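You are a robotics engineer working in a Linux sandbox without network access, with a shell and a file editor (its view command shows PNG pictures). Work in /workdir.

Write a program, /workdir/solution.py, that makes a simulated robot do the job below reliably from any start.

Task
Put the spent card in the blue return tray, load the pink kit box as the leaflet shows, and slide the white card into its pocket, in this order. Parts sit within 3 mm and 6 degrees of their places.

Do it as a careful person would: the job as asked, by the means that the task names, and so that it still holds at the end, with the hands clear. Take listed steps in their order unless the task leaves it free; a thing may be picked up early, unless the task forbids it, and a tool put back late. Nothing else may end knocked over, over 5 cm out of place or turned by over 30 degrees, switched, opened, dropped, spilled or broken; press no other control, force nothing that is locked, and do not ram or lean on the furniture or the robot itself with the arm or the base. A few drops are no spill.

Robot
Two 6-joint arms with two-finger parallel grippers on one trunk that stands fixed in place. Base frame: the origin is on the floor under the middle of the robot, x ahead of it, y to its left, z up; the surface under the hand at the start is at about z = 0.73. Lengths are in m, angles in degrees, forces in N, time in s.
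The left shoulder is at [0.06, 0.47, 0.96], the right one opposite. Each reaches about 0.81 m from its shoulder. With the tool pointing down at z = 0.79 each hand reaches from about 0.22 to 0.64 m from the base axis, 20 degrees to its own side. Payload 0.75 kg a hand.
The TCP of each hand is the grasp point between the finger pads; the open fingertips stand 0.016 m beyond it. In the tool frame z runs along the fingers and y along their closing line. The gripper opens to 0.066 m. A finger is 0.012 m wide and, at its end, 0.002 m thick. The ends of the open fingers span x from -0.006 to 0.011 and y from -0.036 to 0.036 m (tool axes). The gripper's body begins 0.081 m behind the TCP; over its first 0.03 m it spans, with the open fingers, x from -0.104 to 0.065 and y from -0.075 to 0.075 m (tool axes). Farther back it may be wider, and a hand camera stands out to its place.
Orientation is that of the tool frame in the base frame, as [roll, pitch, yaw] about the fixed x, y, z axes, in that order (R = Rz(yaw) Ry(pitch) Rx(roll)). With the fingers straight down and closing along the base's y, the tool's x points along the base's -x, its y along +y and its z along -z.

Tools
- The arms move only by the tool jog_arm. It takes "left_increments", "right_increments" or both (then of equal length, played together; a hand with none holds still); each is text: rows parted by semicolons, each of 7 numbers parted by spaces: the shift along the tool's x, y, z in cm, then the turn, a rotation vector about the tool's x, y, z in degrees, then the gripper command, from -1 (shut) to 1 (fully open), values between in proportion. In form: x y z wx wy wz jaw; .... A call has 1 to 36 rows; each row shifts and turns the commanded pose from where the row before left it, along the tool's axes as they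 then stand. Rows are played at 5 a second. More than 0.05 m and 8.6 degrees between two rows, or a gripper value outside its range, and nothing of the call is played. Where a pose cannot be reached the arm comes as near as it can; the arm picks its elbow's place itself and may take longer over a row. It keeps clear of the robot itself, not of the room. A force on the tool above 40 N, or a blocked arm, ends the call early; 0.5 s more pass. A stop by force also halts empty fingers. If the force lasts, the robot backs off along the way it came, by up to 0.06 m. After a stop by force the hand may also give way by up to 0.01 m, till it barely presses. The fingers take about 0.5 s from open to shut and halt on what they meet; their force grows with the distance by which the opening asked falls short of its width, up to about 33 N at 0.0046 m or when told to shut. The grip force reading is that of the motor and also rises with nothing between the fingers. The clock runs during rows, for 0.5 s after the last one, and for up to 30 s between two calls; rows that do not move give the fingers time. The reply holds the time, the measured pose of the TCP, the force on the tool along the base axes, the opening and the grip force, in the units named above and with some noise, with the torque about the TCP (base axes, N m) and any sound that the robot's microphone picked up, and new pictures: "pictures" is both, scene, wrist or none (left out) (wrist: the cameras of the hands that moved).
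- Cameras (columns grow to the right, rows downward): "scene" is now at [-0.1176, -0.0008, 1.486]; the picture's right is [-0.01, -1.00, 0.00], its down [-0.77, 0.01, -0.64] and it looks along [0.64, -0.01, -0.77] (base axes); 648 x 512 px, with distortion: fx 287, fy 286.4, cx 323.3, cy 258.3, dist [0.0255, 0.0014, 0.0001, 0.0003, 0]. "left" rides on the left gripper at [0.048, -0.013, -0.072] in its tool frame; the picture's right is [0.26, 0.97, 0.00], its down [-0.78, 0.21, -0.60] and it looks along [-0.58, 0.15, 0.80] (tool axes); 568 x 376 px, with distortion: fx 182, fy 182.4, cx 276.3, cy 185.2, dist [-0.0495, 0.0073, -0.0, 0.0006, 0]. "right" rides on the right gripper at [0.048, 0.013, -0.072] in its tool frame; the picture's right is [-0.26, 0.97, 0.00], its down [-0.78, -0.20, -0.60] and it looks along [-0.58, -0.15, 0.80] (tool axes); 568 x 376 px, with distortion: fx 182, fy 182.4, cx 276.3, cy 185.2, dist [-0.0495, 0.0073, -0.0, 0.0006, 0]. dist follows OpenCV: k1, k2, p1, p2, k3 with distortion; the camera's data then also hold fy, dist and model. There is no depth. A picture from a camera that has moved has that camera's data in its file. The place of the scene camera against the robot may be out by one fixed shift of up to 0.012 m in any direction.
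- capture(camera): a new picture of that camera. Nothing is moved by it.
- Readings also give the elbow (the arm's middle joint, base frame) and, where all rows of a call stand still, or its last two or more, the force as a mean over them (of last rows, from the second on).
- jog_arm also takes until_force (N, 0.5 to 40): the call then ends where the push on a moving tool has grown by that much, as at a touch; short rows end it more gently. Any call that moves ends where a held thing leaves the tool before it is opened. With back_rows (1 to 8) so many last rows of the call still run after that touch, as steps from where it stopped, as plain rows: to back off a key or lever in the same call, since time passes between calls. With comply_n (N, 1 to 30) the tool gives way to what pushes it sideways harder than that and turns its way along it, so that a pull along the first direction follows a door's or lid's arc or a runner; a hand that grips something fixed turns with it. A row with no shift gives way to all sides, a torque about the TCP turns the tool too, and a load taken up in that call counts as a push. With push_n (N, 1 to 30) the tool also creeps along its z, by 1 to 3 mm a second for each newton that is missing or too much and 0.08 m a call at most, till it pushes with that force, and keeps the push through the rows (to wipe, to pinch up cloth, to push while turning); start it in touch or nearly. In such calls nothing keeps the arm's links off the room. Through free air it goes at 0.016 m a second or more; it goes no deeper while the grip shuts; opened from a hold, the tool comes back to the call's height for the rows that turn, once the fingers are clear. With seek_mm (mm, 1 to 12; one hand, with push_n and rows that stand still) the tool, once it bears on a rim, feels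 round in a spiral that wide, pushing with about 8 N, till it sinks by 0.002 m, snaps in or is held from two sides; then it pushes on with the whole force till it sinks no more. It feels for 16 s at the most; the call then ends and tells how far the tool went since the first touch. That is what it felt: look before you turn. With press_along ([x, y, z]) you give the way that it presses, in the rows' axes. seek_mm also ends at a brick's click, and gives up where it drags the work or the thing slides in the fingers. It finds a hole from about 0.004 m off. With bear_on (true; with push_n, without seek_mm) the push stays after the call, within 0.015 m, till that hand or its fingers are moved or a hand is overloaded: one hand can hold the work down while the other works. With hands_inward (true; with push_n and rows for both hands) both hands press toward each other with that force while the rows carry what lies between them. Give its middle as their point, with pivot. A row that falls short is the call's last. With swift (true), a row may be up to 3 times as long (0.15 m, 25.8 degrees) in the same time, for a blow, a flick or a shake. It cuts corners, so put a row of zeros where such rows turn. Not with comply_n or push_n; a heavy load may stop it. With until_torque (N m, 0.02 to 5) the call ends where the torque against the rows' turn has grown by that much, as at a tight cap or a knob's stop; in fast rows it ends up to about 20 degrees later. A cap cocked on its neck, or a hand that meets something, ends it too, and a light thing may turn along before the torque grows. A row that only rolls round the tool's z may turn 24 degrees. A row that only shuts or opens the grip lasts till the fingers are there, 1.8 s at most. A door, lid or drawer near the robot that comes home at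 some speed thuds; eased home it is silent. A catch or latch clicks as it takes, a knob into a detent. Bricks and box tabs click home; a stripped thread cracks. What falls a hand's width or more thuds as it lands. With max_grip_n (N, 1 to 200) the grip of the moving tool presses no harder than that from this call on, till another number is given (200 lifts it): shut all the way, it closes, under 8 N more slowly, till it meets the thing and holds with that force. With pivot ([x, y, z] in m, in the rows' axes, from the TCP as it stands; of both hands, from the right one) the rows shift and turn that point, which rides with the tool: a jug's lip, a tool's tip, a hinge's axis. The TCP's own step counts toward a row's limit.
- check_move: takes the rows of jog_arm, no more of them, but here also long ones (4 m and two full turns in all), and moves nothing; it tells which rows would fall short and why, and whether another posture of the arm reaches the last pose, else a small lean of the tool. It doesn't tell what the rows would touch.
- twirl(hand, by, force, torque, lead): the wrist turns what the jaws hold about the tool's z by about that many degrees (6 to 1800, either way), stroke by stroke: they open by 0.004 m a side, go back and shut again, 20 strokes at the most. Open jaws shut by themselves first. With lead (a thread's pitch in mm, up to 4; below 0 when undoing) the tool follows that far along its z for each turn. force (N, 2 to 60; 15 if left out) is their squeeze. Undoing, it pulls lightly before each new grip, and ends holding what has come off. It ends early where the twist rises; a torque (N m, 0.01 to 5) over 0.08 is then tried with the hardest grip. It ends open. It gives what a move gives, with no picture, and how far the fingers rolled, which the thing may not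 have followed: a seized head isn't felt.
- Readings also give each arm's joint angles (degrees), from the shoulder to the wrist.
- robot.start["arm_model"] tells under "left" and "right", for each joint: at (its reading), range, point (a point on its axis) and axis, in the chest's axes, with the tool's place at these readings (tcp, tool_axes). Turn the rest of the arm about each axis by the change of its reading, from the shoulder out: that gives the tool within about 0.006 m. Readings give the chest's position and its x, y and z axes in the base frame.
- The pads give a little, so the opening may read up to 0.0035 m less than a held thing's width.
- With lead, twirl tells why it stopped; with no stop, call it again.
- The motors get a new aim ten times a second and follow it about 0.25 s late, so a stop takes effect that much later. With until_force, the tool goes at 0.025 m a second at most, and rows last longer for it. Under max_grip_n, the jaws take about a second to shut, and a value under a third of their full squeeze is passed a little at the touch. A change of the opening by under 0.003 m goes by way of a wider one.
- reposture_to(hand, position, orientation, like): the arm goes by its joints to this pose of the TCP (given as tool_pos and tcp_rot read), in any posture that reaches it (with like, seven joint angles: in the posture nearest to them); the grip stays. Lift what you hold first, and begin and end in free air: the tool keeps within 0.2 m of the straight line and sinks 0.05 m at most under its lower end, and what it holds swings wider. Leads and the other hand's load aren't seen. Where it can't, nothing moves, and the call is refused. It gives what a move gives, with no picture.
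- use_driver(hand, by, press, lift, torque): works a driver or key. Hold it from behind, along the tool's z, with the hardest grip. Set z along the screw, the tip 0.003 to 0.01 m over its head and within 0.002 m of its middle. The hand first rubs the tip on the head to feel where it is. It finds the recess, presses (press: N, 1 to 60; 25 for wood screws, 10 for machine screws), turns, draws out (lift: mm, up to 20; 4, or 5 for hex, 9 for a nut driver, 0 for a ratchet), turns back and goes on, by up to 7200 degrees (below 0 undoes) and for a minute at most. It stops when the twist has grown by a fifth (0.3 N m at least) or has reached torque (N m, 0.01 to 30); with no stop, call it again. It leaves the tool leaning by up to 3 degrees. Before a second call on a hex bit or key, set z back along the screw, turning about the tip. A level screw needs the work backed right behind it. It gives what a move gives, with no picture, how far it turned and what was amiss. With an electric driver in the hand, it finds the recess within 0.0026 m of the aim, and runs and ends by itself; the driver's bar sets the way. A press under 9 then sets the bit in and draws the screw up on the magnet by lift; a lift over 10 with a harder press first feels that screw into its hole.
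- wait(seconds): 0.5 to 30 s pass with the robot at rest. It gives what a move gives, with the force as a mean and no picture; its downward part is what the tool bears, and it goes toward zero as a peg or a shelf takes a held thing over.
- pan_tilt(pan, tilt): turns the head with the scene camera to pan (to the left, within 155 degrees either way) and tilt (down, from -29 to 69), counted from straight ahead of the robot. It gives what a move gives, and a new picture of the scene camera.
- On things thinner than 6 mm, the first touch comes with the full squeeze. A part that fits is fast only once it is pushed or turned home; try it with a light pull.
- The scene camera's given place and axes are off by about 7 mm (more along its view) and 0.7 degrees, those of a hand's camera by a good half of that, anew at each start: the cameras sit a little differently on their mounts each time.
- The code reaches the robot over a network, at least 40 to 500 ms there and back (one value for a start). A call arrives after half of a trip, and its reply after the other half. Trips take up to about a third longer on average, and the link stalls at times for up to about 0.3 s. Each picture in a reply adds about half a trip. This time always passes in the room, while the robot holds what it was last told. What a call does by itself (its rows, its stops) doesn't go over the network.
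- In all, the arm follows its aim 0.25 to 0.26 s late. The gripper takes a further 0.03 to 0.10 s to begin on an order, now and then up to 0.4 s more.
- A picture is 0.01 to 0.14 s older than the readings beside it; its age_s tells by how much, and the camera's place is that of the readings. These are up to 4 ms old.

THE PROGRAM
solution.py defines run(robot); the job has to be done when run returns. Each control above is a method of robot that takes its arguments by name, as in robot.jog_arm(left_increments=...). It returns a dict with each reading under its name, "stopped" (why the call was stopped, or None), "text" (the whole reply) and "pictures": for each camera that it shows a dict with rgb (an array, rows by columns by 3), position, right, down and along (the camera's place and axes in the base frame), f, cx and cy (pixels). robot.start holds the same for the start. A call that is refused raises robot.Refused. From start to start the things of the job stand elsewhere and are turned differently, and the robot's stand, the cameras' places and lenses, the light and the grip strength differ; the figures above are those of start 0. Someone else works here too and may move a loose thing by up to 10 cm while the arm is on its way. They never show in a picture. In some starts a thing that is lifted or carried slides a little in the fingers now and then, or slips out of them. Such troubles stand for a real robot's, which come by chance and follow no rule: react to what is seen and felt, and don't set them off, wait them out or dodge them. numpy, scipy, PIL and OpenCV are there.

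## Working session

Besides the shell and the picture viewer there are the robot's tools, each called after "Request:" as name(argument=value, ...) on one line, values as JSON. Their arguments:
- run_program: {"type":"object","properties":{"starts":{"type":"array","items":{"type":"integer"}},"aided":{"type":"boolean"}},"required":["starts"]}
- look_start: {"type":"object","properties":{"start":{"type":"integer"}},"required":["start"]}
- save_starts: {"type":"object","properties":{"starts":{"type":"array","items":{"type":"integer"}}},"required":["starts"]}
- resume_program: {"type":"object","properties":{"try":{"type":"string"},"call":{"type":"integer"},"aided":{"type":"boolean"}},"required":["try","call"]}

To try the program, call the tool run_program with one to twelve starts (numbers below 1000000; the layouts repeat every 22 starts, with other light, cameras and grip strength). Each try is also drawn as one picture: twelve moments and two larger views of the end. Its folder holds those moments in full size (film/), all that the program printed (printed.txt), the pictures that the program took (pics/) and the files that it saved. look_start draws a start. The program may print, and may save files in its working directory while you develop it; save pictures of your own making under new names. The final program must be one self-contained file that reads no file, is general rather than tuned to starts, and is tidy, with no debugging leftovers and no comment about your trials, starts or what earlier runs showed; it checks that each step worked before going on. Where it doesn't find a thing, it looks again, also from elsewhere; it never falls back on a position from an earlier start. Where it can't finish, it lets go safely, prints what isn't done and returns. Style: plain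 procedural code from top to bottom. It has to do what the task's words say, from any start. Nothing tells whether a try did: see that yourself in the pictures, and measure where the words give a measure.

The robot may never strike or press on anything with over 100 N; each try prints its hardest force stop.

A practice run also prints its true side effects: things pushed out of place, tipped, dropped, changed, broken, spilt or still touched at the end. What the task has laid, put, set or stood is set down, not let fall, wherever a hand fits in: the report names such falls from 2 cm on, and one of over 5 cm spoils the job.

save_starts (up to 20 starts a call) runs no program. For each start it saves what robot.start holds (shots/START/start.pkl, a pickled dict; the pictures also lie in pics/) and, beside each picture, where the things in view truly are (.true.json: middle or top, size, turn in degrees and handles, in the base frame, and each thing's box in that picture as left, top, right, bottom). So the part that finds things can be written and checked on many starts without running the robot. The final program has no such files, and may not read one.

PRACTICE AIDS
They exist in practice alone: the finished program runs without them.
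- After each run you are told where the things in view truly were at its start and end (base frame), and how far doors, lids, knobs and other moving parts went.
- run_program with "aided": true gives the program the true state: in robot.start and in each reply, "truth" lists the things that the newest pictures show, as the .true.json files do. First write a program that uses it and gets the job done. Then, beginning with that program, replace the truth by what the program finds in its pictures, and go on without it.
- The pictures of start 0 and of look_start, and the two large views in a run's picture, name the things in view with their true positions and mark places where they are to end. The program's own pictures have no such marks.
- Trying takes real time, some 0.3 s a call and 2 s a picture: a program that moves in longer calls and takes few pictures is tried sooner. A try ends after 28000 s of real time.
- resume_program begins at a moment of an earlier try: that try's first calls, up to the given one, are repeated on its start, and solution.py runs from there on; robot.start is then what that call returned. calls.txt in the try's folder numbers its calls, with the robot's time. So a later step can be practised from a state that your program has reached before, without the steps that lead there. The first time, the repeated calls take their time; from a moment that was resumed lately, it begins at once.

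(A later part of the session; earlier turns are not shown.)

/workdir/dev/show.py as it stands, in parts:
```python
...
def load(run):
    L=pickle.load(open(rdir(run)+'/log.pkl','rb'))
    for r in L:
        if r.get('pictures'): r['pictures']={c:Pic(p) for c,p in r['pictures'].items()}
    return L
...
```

```bash
cd /workdir && grep -n "POCKET\|SLOT" src/*.py; sed -n 1,60p src/30_motion.py; cat src/50_grasps.py | sed -n 1,60p; python3 - <<'E'
import json,glob
for f in sorted(glob.glob('/workdir/start0/pics/*'))+sorted(glob.glob('/workdir/shots/*/pics/*.true.json'))[:3]:
    print(f)
    if f.endswith('.true.json'): print([t for t in json.load(open(f)) if 'card' in str(t) or 'goal' in str(t)] if isinstance(json.load(open(f)),list) else str(json.load(open(f)))[:1500])
E
```

```text
src/10_base.py:30:RIM, FOAM, SLOT_FLOOR = 0.187, 0.1056, 0.074
src/10_base.py:31:POCKET = (-0.152, 0, 0.14)
src/10_base.py:33:SLOTS = (0.055, -0.055)
src/20_edges.py:4:PINK, SLOT, NEST, DARK, BLUE, YELLOW, ANY = range(7)
src/20_edges.py:80:    if kind == SLOT:
src/20_edges.py:191:    edges += [segment((-0.125, y, FOAM), (0.125, y, FOAM), (0, 1, 0), SLOT) for y in SLOTS]
src/50_grasps.py:119:    points += [(x, y, FOAM) for x in (-0.035, 0.035, -0.07, 0) for y in SLOTS]
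src/55_survey.py:4:IN_SLOT = spread_of((2, 0.7, 0.7), (2, 0.1, 0.2))
src/55_survey.py:5:IN_POCKET = shift(*POCKET) @ turn("z", 90)
src/55_survey.py:161:    return thing["pose"] is IN_POCKET or locate(thing, views, resting_spread(thing, mm))
src/55_survey.py:227:        plain = cv2.erode(((ground(grid) == level) & (np.abs(np.abs(y) - SLOTS[0]) > 0.002)).astype(np.uint8), np.ones((3, 3))) > 0
src/55_survey.py:316:            clear = [match(views, kind, slot, IN_SLOT, screens())["clear"] for slot in slots]
src/55_survey.py:354:        views = look_round([], 0, 0) + look_at("right", POCKET, 0.24, 30, 45)
src/55_survey.py:355:        if share_of(views, "yellow", apply(IN_POCKET, skin((-0.07, 0, 0.02), (0.07, 0, 0.04)))) > 0.35:
src/55_survey.py:356:            add(kind, IN_POCKET)
src/70_run.py:10:    goals += [dict(kind="divider", pose=shift(0, y, SLOT_FLOOR), lift=0.124) for y in SLOTS[::-1]]
src/70_run.py:11:    goals.append(dict(kind="white card", pose=shift(*POCKET) @ turn("y", -3) @ turn("z", 90), lift=0.06))
src/70_run.py:111:    add("spent card", IN_POCKET)
# ---------------------------------------------------------------- things and clearance

# A thing's own frame is at the middle of its foot. Plates are long in x and thin in y.
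SIZES = {"pin": (0.03, 0.03, 0.05), "stopper": (0.031, 0.027, 0.034), "bump stop": (0.04, 0.04, 0.046),
         "divider": (0.262, 0.003, 0.096), "spent card": (0.21, 0.001, 0.074), "white card": (0.21, 0.001, 0.074),
         "tray": (0.235, 0.11, 0.045), "stand": (0.17, 0.15, 0.03)}
COUNTS = {"pin": 3, "stopper": 3, "bump stop": 2, "divider": 2, "spent card": 1, "white card": 1}
# The parts are stacks of round pieces: radius, foot, top. A stopper's first piece is a hexagon.
PIECES = {"pin": [(0.015, 0, 0.007), (0.01, 0.007, 0.05)], "stopper": [(0.0135, 0, 0.012), (0.0118, 0.012, 0.034)],
          "bump stop": [(0.02, 0, 0.03), (0.004, 0.03, 0.046)]}


def size_of(thing):
    return np.array(SIZES[thing["kind"]])


def pose_of(thing):
    return tool_of(thing["hand"]) @ thing["pose"] if thing["at"] == "hand" else thing["pose"]


def middle_of(thing):
    return apply(pose_of(thing), size_of(thing) * (0, 0, 0.5))


def at_box(thing):
    return (np.abs(middle_of(thing)[:2]) < np.array(OUTER) + 0.01).all()


def count_of(kind):
    return sum(thing["kind"] == kind for thing in things)


def the(kind):
    return next(thing for thing in things if thing["kind"] == kind)


def add(kind, pose):
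    things.append(dict(kind=kind, pose=pose, at="rest"))
    return things[-1]


def lose(thing):
    """Strike a thing that is no longer where it was, and note where to begin the search for it."""
    world["lost at"] = middle_of(thing)
    things[:] = [t for t in things if t is not thing]
    for arm in arms.values():
        if arm["held"] is thing:
            arm["held"] = None


def corners(size):
    return np.array(list(itertools.product((-0.5, 0.5), (-0.5, 0.5), (0, 1)))) * size


def skin(low, high, step=0.012):
    """Points all over the faces of a block."""
    grid = np.array(list(itertools.product(*[np.linspace(a, b, int(np.ceil((b - a) / step)) + 1) for a, b in zip(low, high)])))
    return grid[(np.isclose(grid, low) | np.isclose(grid, high)).any(1)]


# ---------------------------------------------------------------- choosing grasps

# Where each kind is gripped: along it, how high, its width there, and what speaks against that place.
HOLDS = {"pin": [(0, 0.027, 0.02, 0), (0, 0.034, 0.02, 2), (0, 0.042, 0.02, 8)],
         "stopper": [(0, 0.0245, 0.024, 0), (0, 0.028, 0.024, 5)],
         "bump stop": [(0, 0.026, 0.04, 0), (0, 0.042, 0.008, 7)],
         "divider": [(-x, z, 0.003, 40 * x + cost) for x in (0, 0.03, 0.055, 0.075, 0.095, 0.11) for z, cost in ((0.066, 0), (0.08, 5))],
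         "spent card": [(-x, z, 0.001, 25 * x + cost) for x in (0, 0.03, 0.06, 0.08, 0.095) for z, cost in ((0.059, 0), (0.065, 5))]}
HOLDS["white card"] = HOLDS["spent card"]
TILTS = (0, 8, 16, 24, 32, 39, 46, 53, 59, 65, 72, -16, -32)
SIDE_TILTS = (46, 53, 60, 75, 90, 105, 120, 135, 150)
SYMMETRY = {"pin": 10, "bump stop": 10, "stopper": 60, "divider": 180, "spent card": 180, "white card": 180}
LIFTS = {"pin": 0.022, "stopper": 0.022, "bump stop": 0.022, "divider": 0.05, "white card": 0.05, "spent card": 0.06}
LYING = {"pin": 96.6, "stopper": 94, "bump stop": 90}
SPINS = np.array([turn("z", spin) for spin in range(360)])
# Where the hand does not fit in, a thing that has entered its place is let go short of the bottom: how much, and at what cost.
SHORT = {"pin": {0: 0, 0.006: 3}, "stopper": {0: 0, 0.004: 4}, "bump stop": {0: 0, 0.003: 4, 0.006: 14},
         "divider": {0: 0, 0.008: 3, 0.016: 6}, "white card": {0: 0, 0.012: 3}}
NO_GOOD, DETOUR = -100, 8


def grasps_of(kind, fallen):
    """All the ways to hold that kind, each with the thing's pose in the tool's frame. After a setback, others get a turn."""
    spare = 0.042 if fallen and kind not in NESTS else 0.018
    ways = [(shift(x, 0, z) @ pointing(0, tilt) @ shift(*-PAD), width, spare, cost + (tilt / 40) ** 2 + (tilt < 0))
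            for x, z, width, cost in HOLDS[kind] for tilt in TILTS if kind in ("pin", "bump stop") or tilt >= 0]
    shallow = shift(*-PAD) @ shift(0, 0, -0.0035)
    if kind in NESTS:
        _, z, width, cost = HOLDS[kind][-1]
        ways += [(shift(0, 0, z) @ pointing(0, tilt) @ shallow, width, 0.018, cost + 6) for tilt in (50, 53, 55, 57, 60)]
    if fallen and kind in NESTS:
        (_, z, width, _), length = HOLDS[kind][0], SIZES[kind][2]
        ways += [(shift(0, 0, z - 0.003 * (tilt > 60)) @ pointing(0, s * tilt) @ shallow, width, 0.012, 2.5)
                 for tilt in SIDE_TILTS for s in (1, -1)]
        ways += [(shift(0, 0, length / 2) @ turn("x", s) @ pointing(0, 0) @ shallow, length, 0.012, 5) for s in (90, -90)]
    grasps, solid = [], stacked(blocks_of(dict(kind=kind), np.eye(4)))
    for hand, (tool, width, spare, cost) in itertools.product(HANDS, ways):
        if distance(apply(tool, np.vstack([BODY, apply(mount_of(hand), LENS)])), solid, 0.01) > 0.003:
            back = next(b for b in np.r_[0.035:0.2:0.005] if distance(apply(tool, FINGER * [1, 0, 1] - [0, 0, b]), solid) > 0.014)
            grasps += [dict(hand=hand, kind=kind, pose=inverse(turn("z", spin) @ tool), width=width, opening=width + spare,
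                            back=back, cost=cost + DICE.random() * world["setbacks"])
                       for spin in (range(0, 60, 10) if kind == "stopper" else (0,))]
    return sorted(grasps, key=lambda grasp: grasp["cost"])


def comfort(q):
    """How well the arm can steer in this posture, and how far it is from its joints' limits: zero at best."""
    a = q.T / DEG
    cramped = np.maximum([(42 - a[2]) / 8, (30 - a[2]) / 2, (30 - a[4]) / 7, (a[4] - 100) / 8, (a[1] - 61) / 3], 0)
    return -np.square(cramped).sum(0) - (a[3] / 110) ** 4 - (a[5] / 125) ** 4 - (a[3] / 150) ** 2 - (a[5] / 150) ** 2


def drawn_back(tools, way):
    """Tool poses drawn back by so much, partly along the fingers and partly upward."""
    direction = unit((tools[..., 2, :3] - [0, 0, 1]) * [1, 0, 1])
    out = tools.copy()
    out[..., :3, 3] += way * (tools[..., :3, :3] @ direction[..., None])[..., 0]
    return out


/workdir/start0/pics/000_left.json
/workdir/start0/pics/000_left.png
/workdir/start0/pics/000_right.json
/workdir/start0/pics/000_right.png
/workdir/start0/pics/000_scene.json
/workdir/start0/pics/000_scene.png
/workdir/shots/0/pics/000_left.true.json
{'time_s': 0.0, 'things': [{'name': 'spent card', 'centre': [0.418, 0.0, 0.907], 'size': [0.21, 0.001, 0.074], 'yaw': -90.0, 'tilt': 2, 'foot_top_z': [0.87, 0.944], 'box': [88, 130, 273, 199]}, {'name': 'blue return tray', 'top': [0.713, -0.406, 0.733], 'size': [0.223, 0.098], 'yaw': -120.0}, {'name': 'divider', 'centre': [0.482, 0.429, 0.786], 'size': [0.003, 0.262, 0.096], 'yaw': -94.0, 'tilt': 0, 'foot_top_z': [0.738, 0.834], 'box': [374, 141, 477, 249]}, {'name': 'divider', 'centre': [0.478, 0.379, 0.786], 'size': [0.003, 0.262, 0.096], 'yaw': -94.0, 'tilt': 0, 'foot_top_z': [0.738, 0.834], 'box': [363, 133, 456, 236]},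 {'name': 'flanged pin', 'centre': [0.416, -0.317, 0.759], 'size': [0.03, 0.03, 0.05], 'yaw': 167.0, 'tilt': 0, 'foot_top_z': [0.734, 0.784], 'box': [11, 62, 60, 83]}, {'name': 'flanged pin', 'centre': [0.411, -0.538, 0.755], 'size': [0.03, 0.03, 0.05], 'yaw': -26.0, 'tilt': 0, 'foot_top_z': [0.73, 0.78]}, {'name': 'flanged pin', 'centre': [0.519, -0.343, 0.759], 'size': [0.03, 0.03, 0.05], 'yaw': 34.0, 'tilt': 0, 'foot_top_z': [0.734, 0.784]}, {'name': 'hex stopper', 'centre': [0.451, -0.393, 0.751], 'size': [0.031, 0.027, 0.034], 'yaw': -13.0, 'tilt': 0, 'foot_top_z': [0.734, 0.768], 'box': [-16, 72, 25, 93]}, {'name': 'hex stopper', 'centre': [0.477, -0.23, 0.747], 'size': [0.031, 0.027, 0.034], 'yaw': 169.0, 'tilt': 0, 'foot_top_z': [0.73, 0.764]}, {'name': 'hex stopper', 'centre': [0.337, -0.469, 0.747], 'size': [0.031, 0.027, 0.034], 'yaw': 5.0, 'tilt
/workdir/shots/0/pics/000_right.true.json
{'time_s': 0.0, 'things': [{'name': 'spent card', 'centre': [0.418, 0.0, 0.907], 'size': [0.21, 0.001, 0.074], 'yaw': -90.0, 'tilt': 2, 'foot_top_z': [0.87, 0.944], 'box': [412, 122, 556, 154]}, {'name': 'blue return tray', 'top': [0.713, -0.406, 0.733], 'size': [0.223, 0.098], 'yaw': -120.0}, {'name': 'divider', 'centre': [0.482, 0.429, 0.786], 'size': [0.003, 0.262, 0.096], 'yaw': -94.0, 'tilt': 0, 'foot_top_z': [0.738, 0.834]}, {'name': 'divider', 'centre': [0.478, 0.379, 0.786], 'size': [0.003, 0.262, 0.096], 'yaw': -94.0, 'tilt': 0, 'foot_top_z': [0.738, 0.834]}, {'name': 'flanged pin', 'centre': [0.416, -0.317, 0.759], 'size': [0.03, 0.03, 0.05], 'yaw': 167.0, 'tilt': 0, 'foot_top_z': [0.734, 0.784], 'box': [227, 145, 242, 165]}, {'name': 'flanged pin', 'centre': [0.411, -0.538, 0.755], 'size': [0.03, 0.03, 0.05], 'yaw': -26.0, 'tilt': 0, 'foot_top_z': [0.73, 0.78], 'box':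 [146, 165, 167, 183]}, {'name': 'flanged pin', 'centre': [0.519, -0.343, 0.759], 'size': [0.03, 0.03, 0.05], 'yaw': 34.0, 'tilt': 0, 'foot_top_z': [0.734, 0.784], 'box': [236, 182, 248, 201]}, {'name': 'hex stopper', 'centre': [0.451, -0.393, 0.751], 'size': [0.031, 0.027, 0.034], 'yaw': -13.0, 'tilt': 0, 'foot_top_z': [0.734, 0.768], 'box': [210, 165, 221, 178]}, {'name': 'hex stopper', 'centre': [0.477, -0.23, 0.747], 'size': [0.031, 0.027, 0.034], 'yaw': 169.0, 'tilt': 0, 'foot_top_z': [0.73, 0.764], 'box': [272, 158, 284, 173]}, {'name': 'hex stopper', 'centre': [0.337, -0.469, 0.747], 'size': [0.
/workdir/shots/0/pics/000_scene.true.json
{'time_s': 0.0, 'things': [{'name': 'spent card', 'centre': [0.418, 0.0, 0.907], 'size': [0.21, 0.001, 0.074], 'yaw': -90.0, 'tilt': 2, 'foot_top_z': [0.87, 0.944], 'box': [284, 233, 361, 250]}, {'name': 'blue return tray', 'top': [0.713, -0.406, 0.733], 'size': [0.223, 0.098], 'yaw': -120.0}, {'name': 'divider', 'centre': [0.482, 0.429, 0.786], 'size': [0.003, 0.262, 0.096], 'yaw': -94.0, 'tilt': 0, 'foot_top_z': [0.738, 0.834], 'box': [168, 218, 206, 297]}, {'name': 'divider', 'centre': [0.478, 0.379, 0.786], 'size': [0.003, 0.262, 0.096], 'yaw': -94.0, 'tilt': 0, 'foot_top_z': [0.738, 0.834], 'box': [186, 218, 221, 298]}, {'name': 'flanged pin', 'centre': [0.416, -0.317, 0.759], 'size': [0.03, 0.03, 0.05], 'yaw': 167.0, 'tilt': 0, 'foot_top_z': [0.734, 0.784], 'box': [414, 265, 425, 281]}, {'name': 'flanged pin', 'centre': [0.411, -0.538, 0.755], 'size': [0.03, 0.03, 0.05], 'yaw': -26.0, 'tilt': 0, 'foot_top_z': [0.73, 0.78], 'box': [481, 266, 496, 282]}, {'name': 'flanged pin', 'centre': [0.519, -0.343, 0.759], 'size': [0.03, 0.03, 0.05], 'yaw': 34.0, 'tilt': 0, 'foot_top_z': [0.734, 0.784], 'box': [415, 242, 426, 256]}, {'name':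 'hex stopper', 'centre': [0.451, -0.393, 0.751], 'size': [0.031, 0.027, 0.034], 'yaw': -13.0, 'tilt': 0, 'foot_top_z': [0.734, 0.768], 'box': [434, 259, 446, 272]}, {'name': 'hex stopper', 'centre': [0.477, -0.23, 0.747], 'size': [0.031, 0.027, 0.034], 'yaw': 169.0, 'tilt': 0, 'foot_top_z': [0.73, 0.764], 'box': [386, 255, 394, 267]}, {'name': 'h
```

View /workdir/start0/pics/000_left.png

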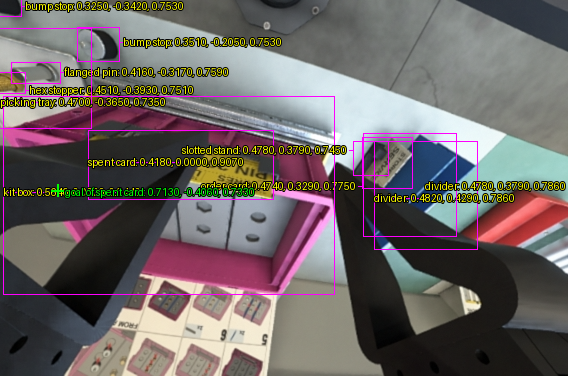

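```bash
cd /workdir && grep -n "^def " src/10_base.py src/20_edges.py src/30_motion.py src/40_find.py src/55_survey.py | sed -E 's/src\///; s/\.py//; s/def //' | tr '\n' ' '; echo; sed -n '/^def steer/,$p' src/30_motion.py | head -150; cat dev/off.py
```

```text
10_base:54:attempt(step, *arguments): 10_base:67:turn(axis, degrees): 10_base:76:shift(x, y, z): 10_base:82:twist(v): 10_base:89:untwist(pose): 10_base:93:inverse(pose): 10_base:100:apply(pose, points): 10_base:104:unit(v): 10_base:108:yaw_of(pose): 10_base:112:lean_of(pose): 10_base:116:angle_between(a, b): 10_base:120:pointing(heading, tilt): 10_base:125:blend(a, b, share): 10_base:131:chain(hand, q, root=SAME): 10_base:143:joint_twists(frames, about): 10_base:149:solve_joints(hand, poses): 10_base:164:root_of(hand): 10_base:168:joint_errors(hand, q): 10_base:173:true_chain(hand, q): 10_base:177:tool_of(hand): 10_base:181:mount_of(hand): 10_base:185:postures(hand, poses): 10_base:192:joints_for(hand, pose): 10_base:197:to_wrist(hand, pose): 10_base:201:within_reach(hand, pose, reach=REACH): 10_base:208:heading_to(hand, point): 10_base:215:read_pose(reply, hand): 10_base:220:note(reply): 10_base:235:camera_pose(picture): 10_base:242:begin(robot): 20_edges:7:segment(a, b, outward, kind, count=None): 20_edges:14:ring(radius, z, kind, count=28, hexagon=False): 20_edges:23:project(view, points): 20_edges:34:pixels(view, points): 20_edges:38:on_level(view, uv, z): 20_edges:47:look_up(image, uv): 20_edges:52:blank(view, mask, points): 20_edges:61:edge_strength(kind, colours, line_width): 20_edges:101:drawn(view, pose, edges): 20_edges:117:find_edges(view, pose, edges, reach): 20_edges:141:fit(views, model, guess, spread, reaches, start=None): 20_edges:170:spread_of(mm, degrees, frame=np.eye(4)): 20_edges:177:box_edges(eye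, reach): 20_edges:202:finger_solids(width): 20_edges:211:finger_edges(eye, reach): 20_edges:227:as_view(picture, pose): 20_edges:234:calibrate(hand, play=0.07): 20_edges:265:carry_over(hand): 20_edges:274:blank_arm(view, hand): 20_edges:281:hand_view(hand): 20_edges:291:sight_fingers(hand, view): 20_edges:303:uncovered(view): 20_edges:312:fit_box(view, rough): 20_edges:330:sight_box(hand, view, rough=False): 20_edges:346:look(camera): 20_edges:354:find_box(): 20_edges:378:head_view(): 30_motion:13:size_of(thing): 30_motion:17:pose_of(thing): 30_motion:21:middle_of(thing): 30_motion:25:at_box(thing): 30_motion:29:count_of(kind): 30_motion:33:the(kind): 30_motion:37:add(kind, pose): 30_motion:42:lose(thing): 30_motion:51:corners(size): 30_motion:55:skin(low, high, step=0.012): 30_motion:61:block(low, high, pose=SAME): 30_motion:79:stacked(blocks): 30_motion:83:box_walls(): 30_motion:89:fixtures(): 30_motion:98:blocks_of(thing, pose): 30_motion:108:arm_blocks(hand): 30_motion:115:obstacles(hand, but=()): 30_motion:124:distance(points, blocks, most=0.06): 30_motion:138:clearance(hand, q, width, blocks, load=None, nimble=1, least=0.06): 30_motion:157:load_of(hand): 30_motion:170:lag_of(hand, q): 30_motion:179:heed(reply): 30_motion:188:reset_command(hand): 30_motion:203:play(hand, commands, rest=0): 30_motion:227:straying(hand, q, off): 30_motion:237:follow(hand, path, rest=0): 30_motion:259:straight(hand, start, goal, step): 30_motion:267:glide(hand, goal, step=0.008, rest=1): 30_motion:275:steer(hand, goal, points): 30_motion:297:miss_of(hand, goal, points): 30_motion:301:settle(hand, goal, points, tolerance): 30_motion:319:descend(hand, goal, points): 30_motion:329:rise(hand, height): 30_motion:337:span(a, b): 30_motion:342:sweep(a, b, step=0.04): 30_motion:347:ways_out(hand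, pose): 30_motion:357:route(hand, end, blocks, margin, growth): 30_motion:408:travel(hand, goal, but=()): 30_motion:421:grip(hand, width, rest=4): 30_motion:427:home_pose(hand): 30_motion:431:go_home(hand): 30_motion:436:get_ready(): 40_find:10:within_part(kind, points): 40_find:19:part_edges(kind, eye): 40_find:40:block_edges(size, eye, kind): 40_find:53:stand_edges(eye): 40_find:63:hidden(points, eye, blocks): 40_find:72:screens(but=None): 40_find:82:model_of(kind, pose, blocks=None): 40_find:101:edge_field(view, blur): 40_find:113:agreement(view, pose, model, moves, blur=0): 40_find:127:match(views, kind, guess, spread, blocks=None, draws=900): 40_find:142:match_any_spin(views, kind, guess, spread, blocks=None, draws=900): 55_survey:15:viewpoint(hand, target, reach, swing=0, lean=0): 55_survey:31:look_at(hand, target, reach=0.24, swing=0, lean=0): 55_survey:40:look_round(points, reach, swing): 55_survey:51:hand_for(point): 55_survey:55:colour_mask(view, colour): 55_survey:64:share_of(views, colour, points): 55_survey:75:blue_patch(view, side): 55_survey:83:fit_blue(views, points, near): 55_survey:97:scan(views, kind, low, high, lie=shift(0, 0, 0.002), least=0.3): 55_survey:121:resting_spread(thing, mm): 55_survey:132:locate(thing, views, spread): 55_survey:142:in_stand(thing): 55_survey:147:locate_stand(views, mm): 55_survey:157:locate_at_rest(thing, views, mm): 55_survey:164:may_be_there(views, kind, pose): 55_survey:174:find_parts(views): 55_survey:190:ground(points): 55_survey:199:strangeness(view, grid, plain): 55_survey:221:odd_spots(views, near, radius): 55_survey:240:fit_fallen(views, kind, near): 55_survey:263:search_part(kind): 55_survey:283:find_tray(views, near): 55_survey:292:find_stand(views, near): 55_survey:308:find_plates(views): 55_survey:323:survey_parts():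 55_survey:333:survey_blue(kind, hand, finder): 55_survey:351:search_plate(kind): 
def steer(hand, goal, points):
    """Take these points of the tool a short way to where the goal has them.

    Waist and elbow move in jerks, so they keep still and the wrist makes up for them, if that tilts the tool but little.
    """
    start, free = arms[hand]["q"], [1, 3, 4, 5]
    q, weights = start.copy(), np.r_[np.tile([1, 1, 0.4], len(points)), [0.01] * 3]
    for _ in range(3):
        tool, frames = true_chain(hand, q)
        now = apply(tool, points)
        slope = np.vstack([joint_twists(frames, point)[:3] for point in now] + [joint_twists(frames, now[0])[3:]])
        miss = np.r_[(apply(goal, points) - now).ravel(), untwist(goal @ inverse(tool))[3:]]
        q[free] += np.linalg.lstsq(slope[:, free] * weights[:, None], miss * weights, rcond=None)[0]
    far = np.linalg.norm(apply(goal, points) - apply(tool_of(hand), points), axis=1).max() > 0.03
    tilted = np.linalg.norm(miss[-3:]) > (3.5 if len(points) == 1 else 1.5) * DEG
    #DBG dbg('    steer', 'far' * int(far), 'tilt %.1f' % (np.linalg.norm(miss[-3:]) / DEG), 'el %.0f' % (q[2] / DEG))
    if far or tilted or np.abs(miss * weights).max() > 0.0008 or (q < JOINT_LOW).any() or (q > JOINT_HIGH).any():
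        glide(hand, goal, 0.005)
    else:
        follow(hand, sweep(start, q, 0.005), rest=1)


def miss_of(hand, goal, points):
    return apply(tool_of(hand), points) - apply(goal, points)


def settle(hand, goal, points, tolerance):
    """Correct the pose till these points of the tool are within the tolerance of where they should be; height matters less.

    Gives how far off they are left. Being held up by something is not learned as friction.
    """
    lag = arms[hand]["lag"]
    for tries in range(4):
        #DBG dbg('    settle', miss_of(hand, goal, points).ravel() * 1e3)
        miss = np.linalg.norm(miss_of(hand, goal, points) * [1, 1, 0.3], axis=1).max()
        if miss < tolerance * (1 + 0.25 * tries) or tries == 3:
            break
        steer(hand, goal, points)
    miss = np.abs(miss_of(hand, goal, points)).max()
    if miss > 0.003:
        arms[hand]["lag"] = lag
    return miss


def descend(hand, goal, points):
    """Lower the tool slowly toward a pose where it may meet something."""
    lag = arms[hand]["lag"]
    for _ in range(2):
        steer(hand, goal, points)
        if miss_of(hand, goal, points)[:, 2].max() < 0.002:
            return
    arms[hand]["lag"] = lag


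def rise(hand, height):
    """Lift the tool straight up."""
    goal = shift(0, 0, height) @ tool_of(hand)
    for _ in range(3):
        if goal[2, 3] - tool_of(hand)[2, 3] > 0.008:
            glide(hand, goal)


def span(a, b):
    """Roughly how far the hand's parts move between two postures."""
    return np.linalg.norm((b - a) * (0.65, 0.65, 0.5, 0.2, 0.22, 0.16), axis=-1)


def sweep(a, b, step=0.04):
    count = int(span(a, b) / step) + 1
    return [a + (b - a) * (k + 1) / count for k in range(count)]


def ways_out(hand, pose):
    """Postures a little way back and up from a pose."""
    found = []
    for back, up in itertools.product((0, 0.03, 0.07), (0, 0.015, 0.04, 0.08, 0.13, 0.2)):
        q = joints_for(hand, within_reach(hand, shift(0, 0, up) @ pose @ shift(0, 0, -back), REACH - 0.002))
        if q is not None and q[4] > 14 * DEG and back + up:
            found.append(q)
    return found


def route(hand, end, blocks, margin, growth):
    """The shortest way to a posture through a roadmap. Out of a narrow place at either end, the gap grows to the margin."""
    arm = arms[hand]
    load, width = load_of(hand), max(arm["width"], (arm["jaw"] + 1) / 2 * OPEN)
    ends, stride = np.array([arm["q"], end]), 0.045 if load is None else 0.022
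    room = np.array([clearance(hand, q, width, blocks, load) for q in ends])

    def spare(q):
        gap = clearance(hand, q, width, blocks, load)
        return gap if gap >= min(margin, *(room * 0.7 - 0.001 - 0.3 * np.maximum(-room, 0) + growth * span(ends, q))) else None

    def walk(a, b):
        if any(spare(a + (b - a) * share) is None for share in (0.5, 0.25, 0.75)):
            return None
        share, path, length = 0, [a], span(a, b) + 1e-9
        while share < 1:
            gap = spare(path[-1])
            if gap is None:
                return None
            share = min(share + np.clip(min(gap, 0.015 + span(ends, path[-1]).min() / 2), 0.01, stride) / length, 1)
            path.append(a + (b - a) * share)
        return path[1:]

    shares = DICE.random((70, 1)) + DICE.normal(size=(70, 6)) * 0.25
    aloft = ends[0] + np.clip(shares, 0, 1) * (ends[1] - ends[0]) + DICE.normal(size=(70, 6)) * 10 * DEG
    aloft[:, 1] -= DICE.random(70) * 55 * DEG
    aloft[:, 2] += DICE.random(70) * 35 * DEG
    nodes = ways_out(hand, tool_of(hand)) + ways_out(hand, true_chain(hand, end)[0]) + list(np.clip(aloft, JOINT_LOW + 10 * DEG, JOINT_HIGH - 5 * DEG))
    nodes = np.array(list(ends) + [q for q in nodes if spare(q) is not None])
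    # A load is best carried low and over the table.
    x, _, z = np.array([true_chain(hand, q)[0][:3, 3] for q in nodes]).T
    risk = (load is not None) * (np.clip((-0.19 - x) / 0.04, 0, 2) + 5 * np.maximum(z - 0.25, 0))
    cost, legs = span(nodes[:, None], nodes) * (1 + risk + risk[:, None]) + 0.01, {}
    for _ in range(600):
        after = dijkstra(cost, indices=1, return_predecessors=True)[1]
        if after[0] < 0:
            break
        a, path = 0, []
        while a != 1:
            b = after[a]
            if (a, b) not in legs:
                legs[a, b] = walk(nodes[a], nodes[b])
            if legs[a, b] is None:
                cost[a, b] = cost[b, a] = np.inf
                break
            a, path = b, path + legs[a, b]
        else:
            return path
    return None


def travel(hand, goal, but=()):
    """Go to a pose by a way that keeps well clear of everything."""
    end = joints_for(hand, goal)
    if end is None:
        raise Trouble(f"the {hand} arm does not reach")
    arms[hand]["lag"] = arms[hand]["lag"] * 0.7
    for margin, growth in ((0.028, 0.1), (0.018, 0.1), (0.018, 0.03), (0.01, 0.015), (0.005, 0)):
        path = route(hand, end, obstacles(hand, but), margin, growth)
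        if path is not None:
            return follow(hand, path, rest=2)
    raise Trouble(f"the {hand} arm finds no clear way")


def grip(hand, width, rest=4):
    """Open or shut the fingers to this width."""
    arms[hand]["jaw"] = float(np.clip(2 * width / OPEN - 1, -1, 1))
    play(hand, [], rest)
"""offline helpers: load a run's log into the solution's state"""
import sys,glob,pickle,types,numpy as np,cv2
sys.path.insert(0,'/workdir'); sys.path.insert(0,'/workdir/dev')
from show import load,rdir
from montage import mont
S=types.ModuleType('S')
exec(compile(''.join(open(f).read() for f in sorted(glob.glob('/workdir/src/*.py'))).replace('#DBG ',''),'SRC','exec'),S.__dict__)
S.dbg=print; S.world['res']=(0,0)
S.fmt=lambda P:'(%.1f %.1f %.1f | yaw %.1f lean %.1f)'%(*(P[:3,3]*1e3),S.yaw_of(P),S.lean_of(P))
globals().update({k:v for k,v in S.__dict__.items() if not k.startswith('__')})
np.set_printoptions(suppress=True,linewidth=200,precision=2)
def state(L,i,calfrom=None):
    r=L[i]; c=L[calfrom if calfrom is not None else min(i+1,len(L)-1)]
    S.world.update(base=c["base"],head=c["head"],unseen=0,setbacks=0)
    for h in HANDS:
        S.arms[h]=dict(shoulder=np.array([0.06,0.47*SIDE[h],0.96]),cal=c['cal'][h][0].copy(),mount=c['cal'][h][1],held=None,sights=[],settled=True,jaw=1.,prior=c["cal"][h][0].copy(),doubt=np.diag((CAL_SPREAD*.1)**2),lag=np.zeros((2,6)))
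    for k in range(i+1):
        if 'left_tool_pos' in L[k] or 'right_tool_pos' in L[k]: note(L[k])
    S.things[:]=[dict(t) for t in r.get('things',[])]
    for t in S.things:
        if t['at']=='hand': S.arms[t['hand']]['held']=t
def getview(L,i,cam,calfrom=None):
    state(L,i,calfrom); p=L[i]['pictures'][cam]; p=dict(p,rgb=p['rgb'])
    if cam=='scene': return as_view(p,S.world['head'])
    v=as_view(p,tool_of(cam)@mount_of(cam))
    for s in finger_solids(S.arms[cam]['width']): blank(v,v['free'],apply(inverse(mount_of(cam)),s))
    blank_arm(v,OTHER[cam])
    return dict(v,hand=cam,q=S.arms[cam]['q'])
def rectify(v,origin,ex,ey,xr,yr,ppm=5000,grid=.01,gamma=1):
    xs=np.arange(*xr,1/ppm); ys=np.arange(*yr,1/ppm)[::-1]
    P=np.array(origin)+xs[None,:,None]*np.array(ex)+ys[:,None,None]*np.array(ey)
    uv=pixels(v,P).astype(np.float32)
    im=cv2.remap(v['rgb'],uv[...,0],uv[...,1],cv2.INTER_CUBIC)[:,:,::-1]
    im=(255*(im/255.)**gamma).astype(np.uint8).copy()
    for x in np.arange(np.ceil(xr[0]/grid)*grid,xr[1],grid):
        u=int((x-xr[0])*ppm); cv2.putText(im,'%d'%round(x*1e3),(u-8,12),0,.4,(0,255,0),1)
        for y in np.arange(np.ceil(yr[0]/grid)*grid,yr[1],grid):
            w=int((yr[1]-y)*ppm); cv2.circle(im,(u,w),1,(0,255,0),-1); cv2.putText(im,'%d'%round(y*1e3),(0,w+4),0,.4,(0,255,0),1)
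    return im
def crop(v,centre,half=50,sc=6,pts=(),gamma=1):
    c=np.round(centre).astype(int); M=np.array([[sc,0,-(c[0]-half)*sc],[0,sc,-(c[1]-half)*sc]],float)
    im=cv2.warpAffine(v['rgb'][:,:,::-1],M,(2*half*sc,2*half*sc),flags=cv2.INTER_CUBIC)
    im=(255*(im/255.)**gamma).astype(np.uint8).copy()
    for k,P in enumerate(pts):
        for u in np.array(P).reshape(-1,2): cv2.circle(im,tuple(np.clip(M@[*u,1],-9999,9999).round().astype(int)),1,((0,0,255),(0,255,0),(255,100,0),(0,255,255))[k%4],-1)
    return im
def save(ims,cols,sc=1,name='a'): mont(ims,cols,f'/workdir/tmp/{name}.png',sc)
def truths(L,i=0):
    T0={}
    for t in L[i]['truth']: T0.setdefault(t['name'],[]).append(t)
    return T0
```

```bash
cd /workdir && sed -n '40,160p' src/40_find.py; sed -n '1,50p;121,162p' src/55_survey.py; sed -n '141,200p;303,352p' src/20_edges.py
```

```text
def block_edges(size, eye, kind):
    """The outline of a block as seen from a point."""
    half, middle, edges = np.array(size) / 2, np.array([0, 0, size[2] / 2]), []
    for along, first, second in ((0, 1, 2), (1, 2, 0), (2, 0, 1)):
        for s, t in itertools.product((1, -1), (1, -1)):
            facing = [sign * (eye - middle)[axis] > half[axis] for sign, axis in ((s, first), (t, second))]
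            if facing[0] != facing[1] and half[along] > 0.005:
                out = np.eye(3)[first] * s + np.eye(3)[second] * t
                end = np.eye(3)[along] * (half[along] - 0.004)
                edges.append(segment(middle + out * half - end, middle + out * half + end, out, kind, int(18 + 120 * half[along])))
    return np.vstack(edges)


def stand_edges(eye):
    """The outline of the stand's base and of the tops of its two slotted bars."""
    edges, bars = [block_edges((0.17, 0.15, 0.008), eye, ANY)], (0.07, -0.07)
    for x, s in itertools.product(bars, (1, -1)):
        edges += [segment((x + s * 0.01, -0.072, 0.03), (x + s * 0.01, 0.072, 0.03), (s, 0, 1), ANY, 24),
                  segment((x - 0.009, s * 0.0745, 0.03), (x + 0.009, s * 0.0745, 0.03), (0, s, 1), ANY, 6)]
    edges = np.vstack(edges)
    return edges[~hidden(edges[:, :3], eye, stacked([block((x - 0.009, -0.073, 0), (x + 0.009, 0.073, 0.029)) for x in bars]))]


def hidden(points, eye, blocks):
    """Which points lie behind one of the blocks."""
    frames, halves = blocks
    start = frames[:, :3, :3] @ points.T + frames[:, :3, 3:]
    way = (frames[:, :3, :3] @ eye + frames[:, :3, 3])[:, :, None] - start + 1e-9
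    a, b = (-halves[:, :, None] - start) / way, (halves[:, :, None] - start) / way
    return (np.maximum(np.minimum(a, b).max(1), 0) < np.minimum(np.maximum(a, b).min(1), 1)).any(0)


def screens(but=None):
    """The blocks that may hide a thing from a camera."""
    blocks = [block((-0.14, -0.19, 0), (0.14, 0.19, FOAM - 0.002)), block((-0.158, -0.112, 0.137), (-0.155, 0.112, 0.152))]
    blocks += [block((-0.158, y - 0.014, 0.137), (-0.155, y + 0.014, 0.178)) for y in (0.098, -0.098)] + box_walls()
    for thing in things:
        if thing is not but:
            blocks += blocks_of(thing, pose_of(thing))
    return stacked(blocks)


def model_of(kind, pose, blocks=None):
    """The edges of that kind of thing that show from a point, when it is near the pose. The plates count with their stand."""
    def model(eye, reach=None):
        if kind in NESTS:
            edges = part_edges(kind, eye)
        elif kind == "stand":
            edges = stand_edges(eye)
        else:
            edges = block_edges(SIZES[kind], eye, BLUE if kind == "tray" else ANY)
        if blocks is not None:
            edges = edges[~hidden(apply(pose, edges[:, :3]), apply(pose, eye), blocks)]
        for plate in (thing for thing in things if kind == "stand" and in_stand(thing)):
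            slot = apply(inverse(the("stand")["pose"]), plate["pose"][:3, 3])
            outline = model_of(plate["kind"], pose @ shift(*slot), screens(plate))(eye - slot)
            edges = np.vstack([edges, outline + np.r_[slot, np.zeros(7)]])
        return edges
    return model


def edge_field(view, blur):
    """For each pixel, how clear an edge is there and which way it runs, as a vector of twice its angle."""
    if ("field", blur) not in view:
        image = cv2.GaussianBlur(view["image"], (0, 0), 0.7)
        light = cv2.GaussianBlur(image.mean(2), (0, 0), 2)[..., None] + 15
        across, down = (cv2.Sobel(image, -1, dx, 1 - dx, scale=1 / 8) / light for dx in (1, 0))
        xx, yy, xy = (across * across).mean(2), (down * down).mean(2), (across * down).mean(2)
        field = np.dstack([xx - yy, 2 * xy]) * (cv2.erode(view["free"], np.ones((3, 3))) / (xx + yy + 0.022 ** 2))[..., None]
        view["field", blur] = cv2.GaussianBlur(field, (0, 0), blur) if blur else field
    return view["field", blur]


def agreement(view, pose, model, moves, blur=0):
    """For each small move of the model, the sum of how well its edges lie on the picture's; and their number."""
    edges, _, normal, _ = drawn(view, pose, model(apply(inverse(pose), view["pose"][:3, 3])))
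    if not len(edges):
        return np.zeros(len(moves)), 0
    swing = np.cross(moves[:, None, 3:], np.eye(3))
    relative = inverse(view["pose"]) @ pose
    turns = ((np.eye(3) + swing + swing @ swing / 2) @ relative[:3, :3].T).astype(np.float32)
    points = edges[:, :3].astype(np.float32) @ turns + apply(relative, moves[:, None, :3]).astype(np.float32)
    field = look_up(edge_field(view, blur), project(view, points))
    doubled = np.column_stack([normal[:, 0] ** 2 - normal[:, 1] ** 2, 2 * normal[:, 0] * normal[:, 1]])
    return (field * doubled).sum((1, 2)), len(edges)


def match(views, kind, guess, spread, blocks=None, draws=900):
    """Search around the guess for the pose that suits the pictures best, and refine it."""
    model, tries, shape = model_of(kind, guess, blocks), np.zeros((1, spread.shape[1])), (draws, spread.shape[1])
    for width, share, blur in ((0.8, 1, 2.0), (1.5, 0.3, 2.0), (0.3, 0.7, 1.0), (0.1, 1, 0)):
        steps = np.clip(DICE.standard_t(4, shape), -4, 4) * (DICE.random(shape) < share) * width
        tries = np.vstack([tries, tries[DICE.integers(len(tries), size=draws)] + steps])
        sums = [agreement(view, guess, model, tries @ spread.T, blur) for view in views]
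        merit = sum(s for s, _ in sums) / max(sum(n for _, n in sums), 1) - 0.02 * np.log1p(np.square(tries) / 5).sum(1)
        tries = tries[np.argsort(-merit)[:12]]
    found = fit(views, model, guess, spread, (3, 2, 2), guess @ twist(spread @ tries[0]))
    sums = [agreement(view, found["pose"], model_of(kind, found["pose"], blocks), np.zeros((1, 6))) for view in views]
    seen = sum(n for _, n in sums)
    return dict(found, seen=seen, clear=float(sum(s[0] for s, _ in sums)) / max(seen, 25))


def match_any_spin(views, kind, guess, spread, blocks=None, draws=900):
    """The same for a thing that may have spun about its axis, which shows on a stopper alone."""
    if kind != "stopper":
        return match(views, kind, guess, spread, blocks, draws)
    fits = []
    for spin in (0, 20, -20):
        turned = np.kron(np.eye(2), turn("z", -spin)[:3, :3]) @ spread
        found = match(views, kind, guess @ turn("z", spin), np.column_stack([turned, np.eye(6)[5] * 6 * DEG]), blocks, draws)
        fits.append((found["clear"] + 0.03 * (spin == 0), found))
    return max(fits, key=lambda f: f[0])[1]


# ---------------------------------------------------------------- surveying

CLEAR, FAINT = 0.4, 0.32
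IN_SLOT = spread_of((2, 0.7, 0.7), (2, 0.1, 0.2))
IN_POCKET = shift(*POCKET) @ turn("z", 90)
PARTS_SIDE = (-0.32, -0.62), (0.2, 0.22)
LEVELS = [(0.002, (-0.27, -0.572), (0.19, 0.32)), (FOAM, (-0.13, -0.17), (0.131, 0.171))]
STEADY = {"pin": (0, 97, 180), "stopper": (0, 94, 180), "bump stop": (0, 90, 135)}
LOOKOUTS = [(-0.22, -0.42, 0.02), (-0.07, -0.42, 0.02), (0.08, -0.38, 0.02), (-0.1, -0.3, 0.02), (-0.23, -0.25, 0.02),
            (-0.24, -0.05, 0.02)]
MORE_LOOKOUTS = [(-0.07, -0.09, FOAM), (0.05, -0.08, FOAM), (-0.07, 0.09, FOAM), (0.05, 0.08, FOAM), (-0.24, 0.1, 0.02),
                 (-0.22, 0.3, 0.02), (0.05, 0.27, 0.02)]


def viewpoint(hand, target, reach, swing=0, lean=0):
    """A tool pose from which the hand's camera has the point in clear view, beside the fingers."""
    blocks, screen, best = obstacles(hand), stacked(box_walls()), (NO_GOOD, None)
    for far, aside, tilt in itertools.product((0, 0.04, 0.08, 0.13), range(-75, 76, 25), range(-30, 61, 15)):
        ray = apply(mount_of(hand), (reach + far) * unit(np.array([0, -0.42, 1])))
        pose = shift(*target) @ pointing(heading_to(hand, target) + aside, tilt) @ shift(*-ray)
        q = joints_for(hand, pose)
        if q is None:
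            continue
        merit = comfort(q) - 25 * far - ((aside - swing) / 35) ** 2 - ((tilt - lean) / 25) ** 2
        if merit > best[0] and clearance(hand, q, OPEN, blocks, load_of(hand)) > 0.025:
            merit -= 10 * hidden(np.array([target]) + [0, 0, 0.01], (pose @ mount_of(hand))[:3, 3], screen)[0]
            best = max(best, (merit, pose), key=lambda b: b[0])
    return best[1]


def look_at(hand, target, reach=0.24, swing=0, lean=0):
    """A list with a view of the point, or an empty one if the hand finds no place to look from."""
    pose = viewpoint(hand, target, reach, swing, lean)
    if pose is None:
        return []
    travel(hand, pose)
    return [look(hand)]


def look_round(points, reach, swing):
    """The head's view with the arms out of the way, and views of these points by the hand on their side."""
    for hand in HANDS:
        go_home(hand)
    views = [head_view()]
    for point in points:
        go_home(OTHER[hand_for(point)])
        views += look_at(hand_for(point), point, reach, swing)
    return views


def resting_spread(thing, mm):
    """How far a thing at rest may be from where it is thought to be."""
    if thing["kind"] in ("tray", "stand"):
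        return spread_of((mm, mm, 1.5), (0.2, 0.2, mm / 3))
    if thing["kind"] not in NESTS:
        return spread_of((mm, mm, 1.5), (1.5, 0.3, 0.5 + mm / 4))
    if lean_of(thing["pose"]) < 3:
        return spread_of((mm, mm, 2), 0.1)
    return spread_of(0.7 * mm, (1 + mm, 1 + mm, 0.1), shift(0, 0, size_of(thing)[2] / 2))


def locate(thing, views, spread):
    """Measure where a thing is. Tells whether it was there; a lying pin's shiny sides show but faintly."""
    found = match_any_spin(views, thing["kind"], pose_of(thing), spread, screens(thing))
    #DBG dbg('  locate', thing["kind"], fmt(found["pose"]), 'moved', untwist(inverse(pose_of(thing)) @ found["pose"]) * [1e3, 1e3, 1e3, 57, 57, 57], found["seen"], '%.2f %.2f' % (found["share"], found["clear"]), world['res'][:2], 'w %.1f' % (arms[thing['hand']]['width'] * 1e3) if thing['at'] == 'hand' else '')
    there = found["clear"] > (FAINT if thing["kind"] == "pin" and lean_of(pose_of(thing)) > 45 else CLEAR)
    if there:
        thing["pose"] = inverse(tool_of(thing["hand"])) @ found["pose"] if thing["at"] == "hand" else found["pose"]
    return there


def in_stand(thing):
    return (thing["kind"] in ("divider", "white card") and thing["at"] == "rest" and count_of("stand") and lean_of(thing["pose"]) < 12
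            and np.abs(apply(inverse(the("stand")["pose"]), thing["pose"][:3, 3])).max() < 0.06)


def locate_stand(views, mm):
    """Measure where the stand is, and with it the plates in it."""
    stand, plates = the("stand"), [thing for thing in things if in_stand(thing)]
    before = stand["pose"]
    found = locate(stand, views, resting_spread(stand, mm))
    for plate in plates:
        plate["pose"] = stand["pose"] @ inverse(before) @ plate["pose"]
    return found


def locate_at_rest(thing, views, mm):
    """A hand sees the plate that it reaches for edge on, so the stand or the box tells better where that is."""
    if in_stand(thing):
        return locate_stand(views, mm)
    return thing["pose"] is IN_POCKET or locate(thing, views, resting_spread(thing, mm))

def fit(views, model, guess, spread, reaches, start=None):
    """Fit a model's edges to pictures, from a guess with this spread (columns of shifts and turns in its own axes).

    model(eye, reach) gives the edges seen from a point of its own frame.
    Gives the pose, what the pictures tell of it (an information matrix), and the number and share of edges that fit.
    """
    pose, prior = guess if start is None else start, np.linalg.inv(spread @ spread.T)
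    for reach in reaches:
        matches = [find_edges(v, pose, model(apply(inverse(pose), v["pose"][:3, 3]), reach), reach) for v in views]
        width = max(reach * 0.45, 1.0)
        for _ in range(3):
            misses, slopes = [], []
            for view, (edges, uv, normal, _) in zip(views, matches):
                relative = inverse(view["pose"]) @ pose
                points = apply(relative, edges[:, :3])
                nudged = project(view, points + 1e-5 * np.vstack([np.zeros(3), relative[:3, :3].T])[:, None])
                across = ((nudged - uv) * normal).sum(2)
                slope = (across[1:] - across[0]).T * 1e5
                misses.append(across[0])
                slopes.append(np.hstack([slope, np.cross(edges[:, :3], slope)]))
            miss, slope = np.concatenate(misses), np.vstack(slopes)
            weight = 1 / (1 + (miss / width) ** 2) ** 2 / width ** 2
            info = slope.T @ (slope * weight[:, None])
            pull = slope.T @ (weight * miss) + prior @ untwist(inverse(guess) @ pose)
            pose = pose @ twist(-np.linalg.solve(info + prior, pull))
    good = int((np.abs(miss) < 0.9).sum())
    return dict(pose=pose, info=info, good=good, share=good / max(sum(m[3] for m in matches), 1))


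def spread_of(mm, degrees, frame=np.eye(4)):
    """A spread along and about the axes of a frame, which is given in the model's own frame."""
    axes = frame[:3, :3]
    carried = np.block([[axes, np.cross(frame[:3, 3], axes.T).T], [np.zeros((3, 3)), axes]])
    return carried * np.r_[np.broadcast_to(mm, 3) * 1e-3, np.broadcast_to(degrees, 3) * DEG]


def box_edges(eye, reach):
    """The edges of the rim and the insert that show from this point."""
    edges = []
    for s in (1, -1):
        if s * eye[0] < OUTER[0] - 0.005 and eye[2] > RIM:
            edges.append(segment((s * OUTER[0], -0.18, RIM), (s * OUTER[0], 0.18, RIM), (s, 0, 1), PINK))
        if s * eye[1] < OUTER[1] - 0.005 and eye[2] > RIM:
            edges.append(segment((-0.13, s * OUTER[1], RIM), (0.13, s * OUTER[1], RIM), (0, s, 1), PINK))
        if (s * eye[0] - RIM_INNER[0]) * np.sign(eye[2] - RIM) > 0.005:
            edges.append(segment((s * RIM_INNER[0], -0.17, RIM), (s * RIM_INNER[0], 0.17, RIM), (-s, 0, 1), PINK))
        if s * eye[0] < INNER[0] - 0.02:
            edges.append(segment((s * INNER[0], -0.165, FOAM), (s * INNER[0], 0.165, FOAM), (-s, 0, 0), PINK))
        if s * eye[1] < INNER[1] - 0.005:
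            edges.append(segment((-0.125, s * INNER[1], FOAM), (0.125, s * INNER[1], FOAM), (0, -s, 0), PINK))
    edges += [segment((-0.125, y, FOAM), (0.125, y, FOAM), (0, 1, 0), SLOT) for y in SLOTS]
    if reach < 5:
        for kind, places in NESTS.items():
            rim = ring(NEST_RADIUS[kind], FOAM, NEST, 24, kind == "stopper")
            edges += [rim + np.r_[place, np.zeros(8)] for place in places]
    edges = np.vstack(edges)
    rays = eye - edges[:, :3]
    at_rim = edges[:, :3] + rays * np.clip((RIM - edges[:, 2]) / np.maximum(rays[:, 2], 1e-6), 0, 1)[:, None]
    return edges[(edges[:, 2] > FOAM + 0.01) | (np.abs(at_rim[:, :2]) < np.array(RIM_INNER) - 0.003).all(1)]

def uncovered(view):
    """The view with the things blanked that may cover a part of the box."""
    free = view["free"].copy()
    for thing in things:
        if thing["at"] == "hand" or at_box(thing):
            blank(view, free, apply(inverse(view["pose"]) @ pose_of(thing), corners(size_of(thing)) * 1.1))
    return dict(view, free=free)


def fit_box(view, rough):
    """Fit the box to a hand's picture; from several guesses if its place there is only roughly known.

    Where few edges show, a loose fit can slide along them; so once the arm is calibrated, it must beat a tight one clearly.
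    """
    view = uncovered(view)
    if not rough:
        loose = fit([view], box_edges, SAME, spread_of(20, 4), (8, 4, 2.5, 2))
        tight = fit([view], box_edges, SAME, spread_of(2.5, 0.5), (4, 2.5, 2))
        return tight if arms[view["hand"]]["settled"] and 1.1 * tight["good"] + 3 > loose["good"] else loose
    fits = []
    for x, y in ((0, 0), (0.03, 0), (-0.03, 0), (0, 0.03), (0, -0.03)):
        fits.append(fit([view], box_edges, shift(x, y, 0), spread_of(25, 3), (34, 26, 18, 11, 7, 4, 2.5, 2)))
        if fits[-1]["share"] > 0.72:
            break
    return max(fits, key=lambda f: f["good"])


def sight_box(hand, view, rough=False):
    """Refine the arm's calibration, and the view's pose, if the box shows in the view."""
    found = fit_box(view, rough)
    usable = found["share"] > 0.5 and found["good"] > (150 if rough else 60)
    if usable:
        if arms[hand]["settled"]:
            carry_over(hand)
        arms[hand]["sights"].append(dict(q=view["q"], camera=inverse(found["pose"]) @ view["pose"], info=found["info"]))
        calibrate(hand, 0.02 if arms[hand]["settled"] else 0.07)
        #DBG before = view["pose"]
        view["pose"] = true_chain(hand, view["q"])[0] @ mount_of(hand)
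        #DBG tip = apply(inverse(mount_of(hand)), PAD); seen = apply(arms[hand]["sights"][-1]["camera"], tip); world['res'] = (found["good"], round(found["share"], 2), (apply(before, tip) - seen) * 1e3, (apply(view["pose"], tip) - seen) * 1e3)
    #DBG else: world['res'] = ('nobox', found["good"], round(found["share"], 2))
    return usable


def look(camera):
    if camera == "scene":
        return head_view()
    view = hand_view(camera)
    sight_box(camera, view)
    return view
```

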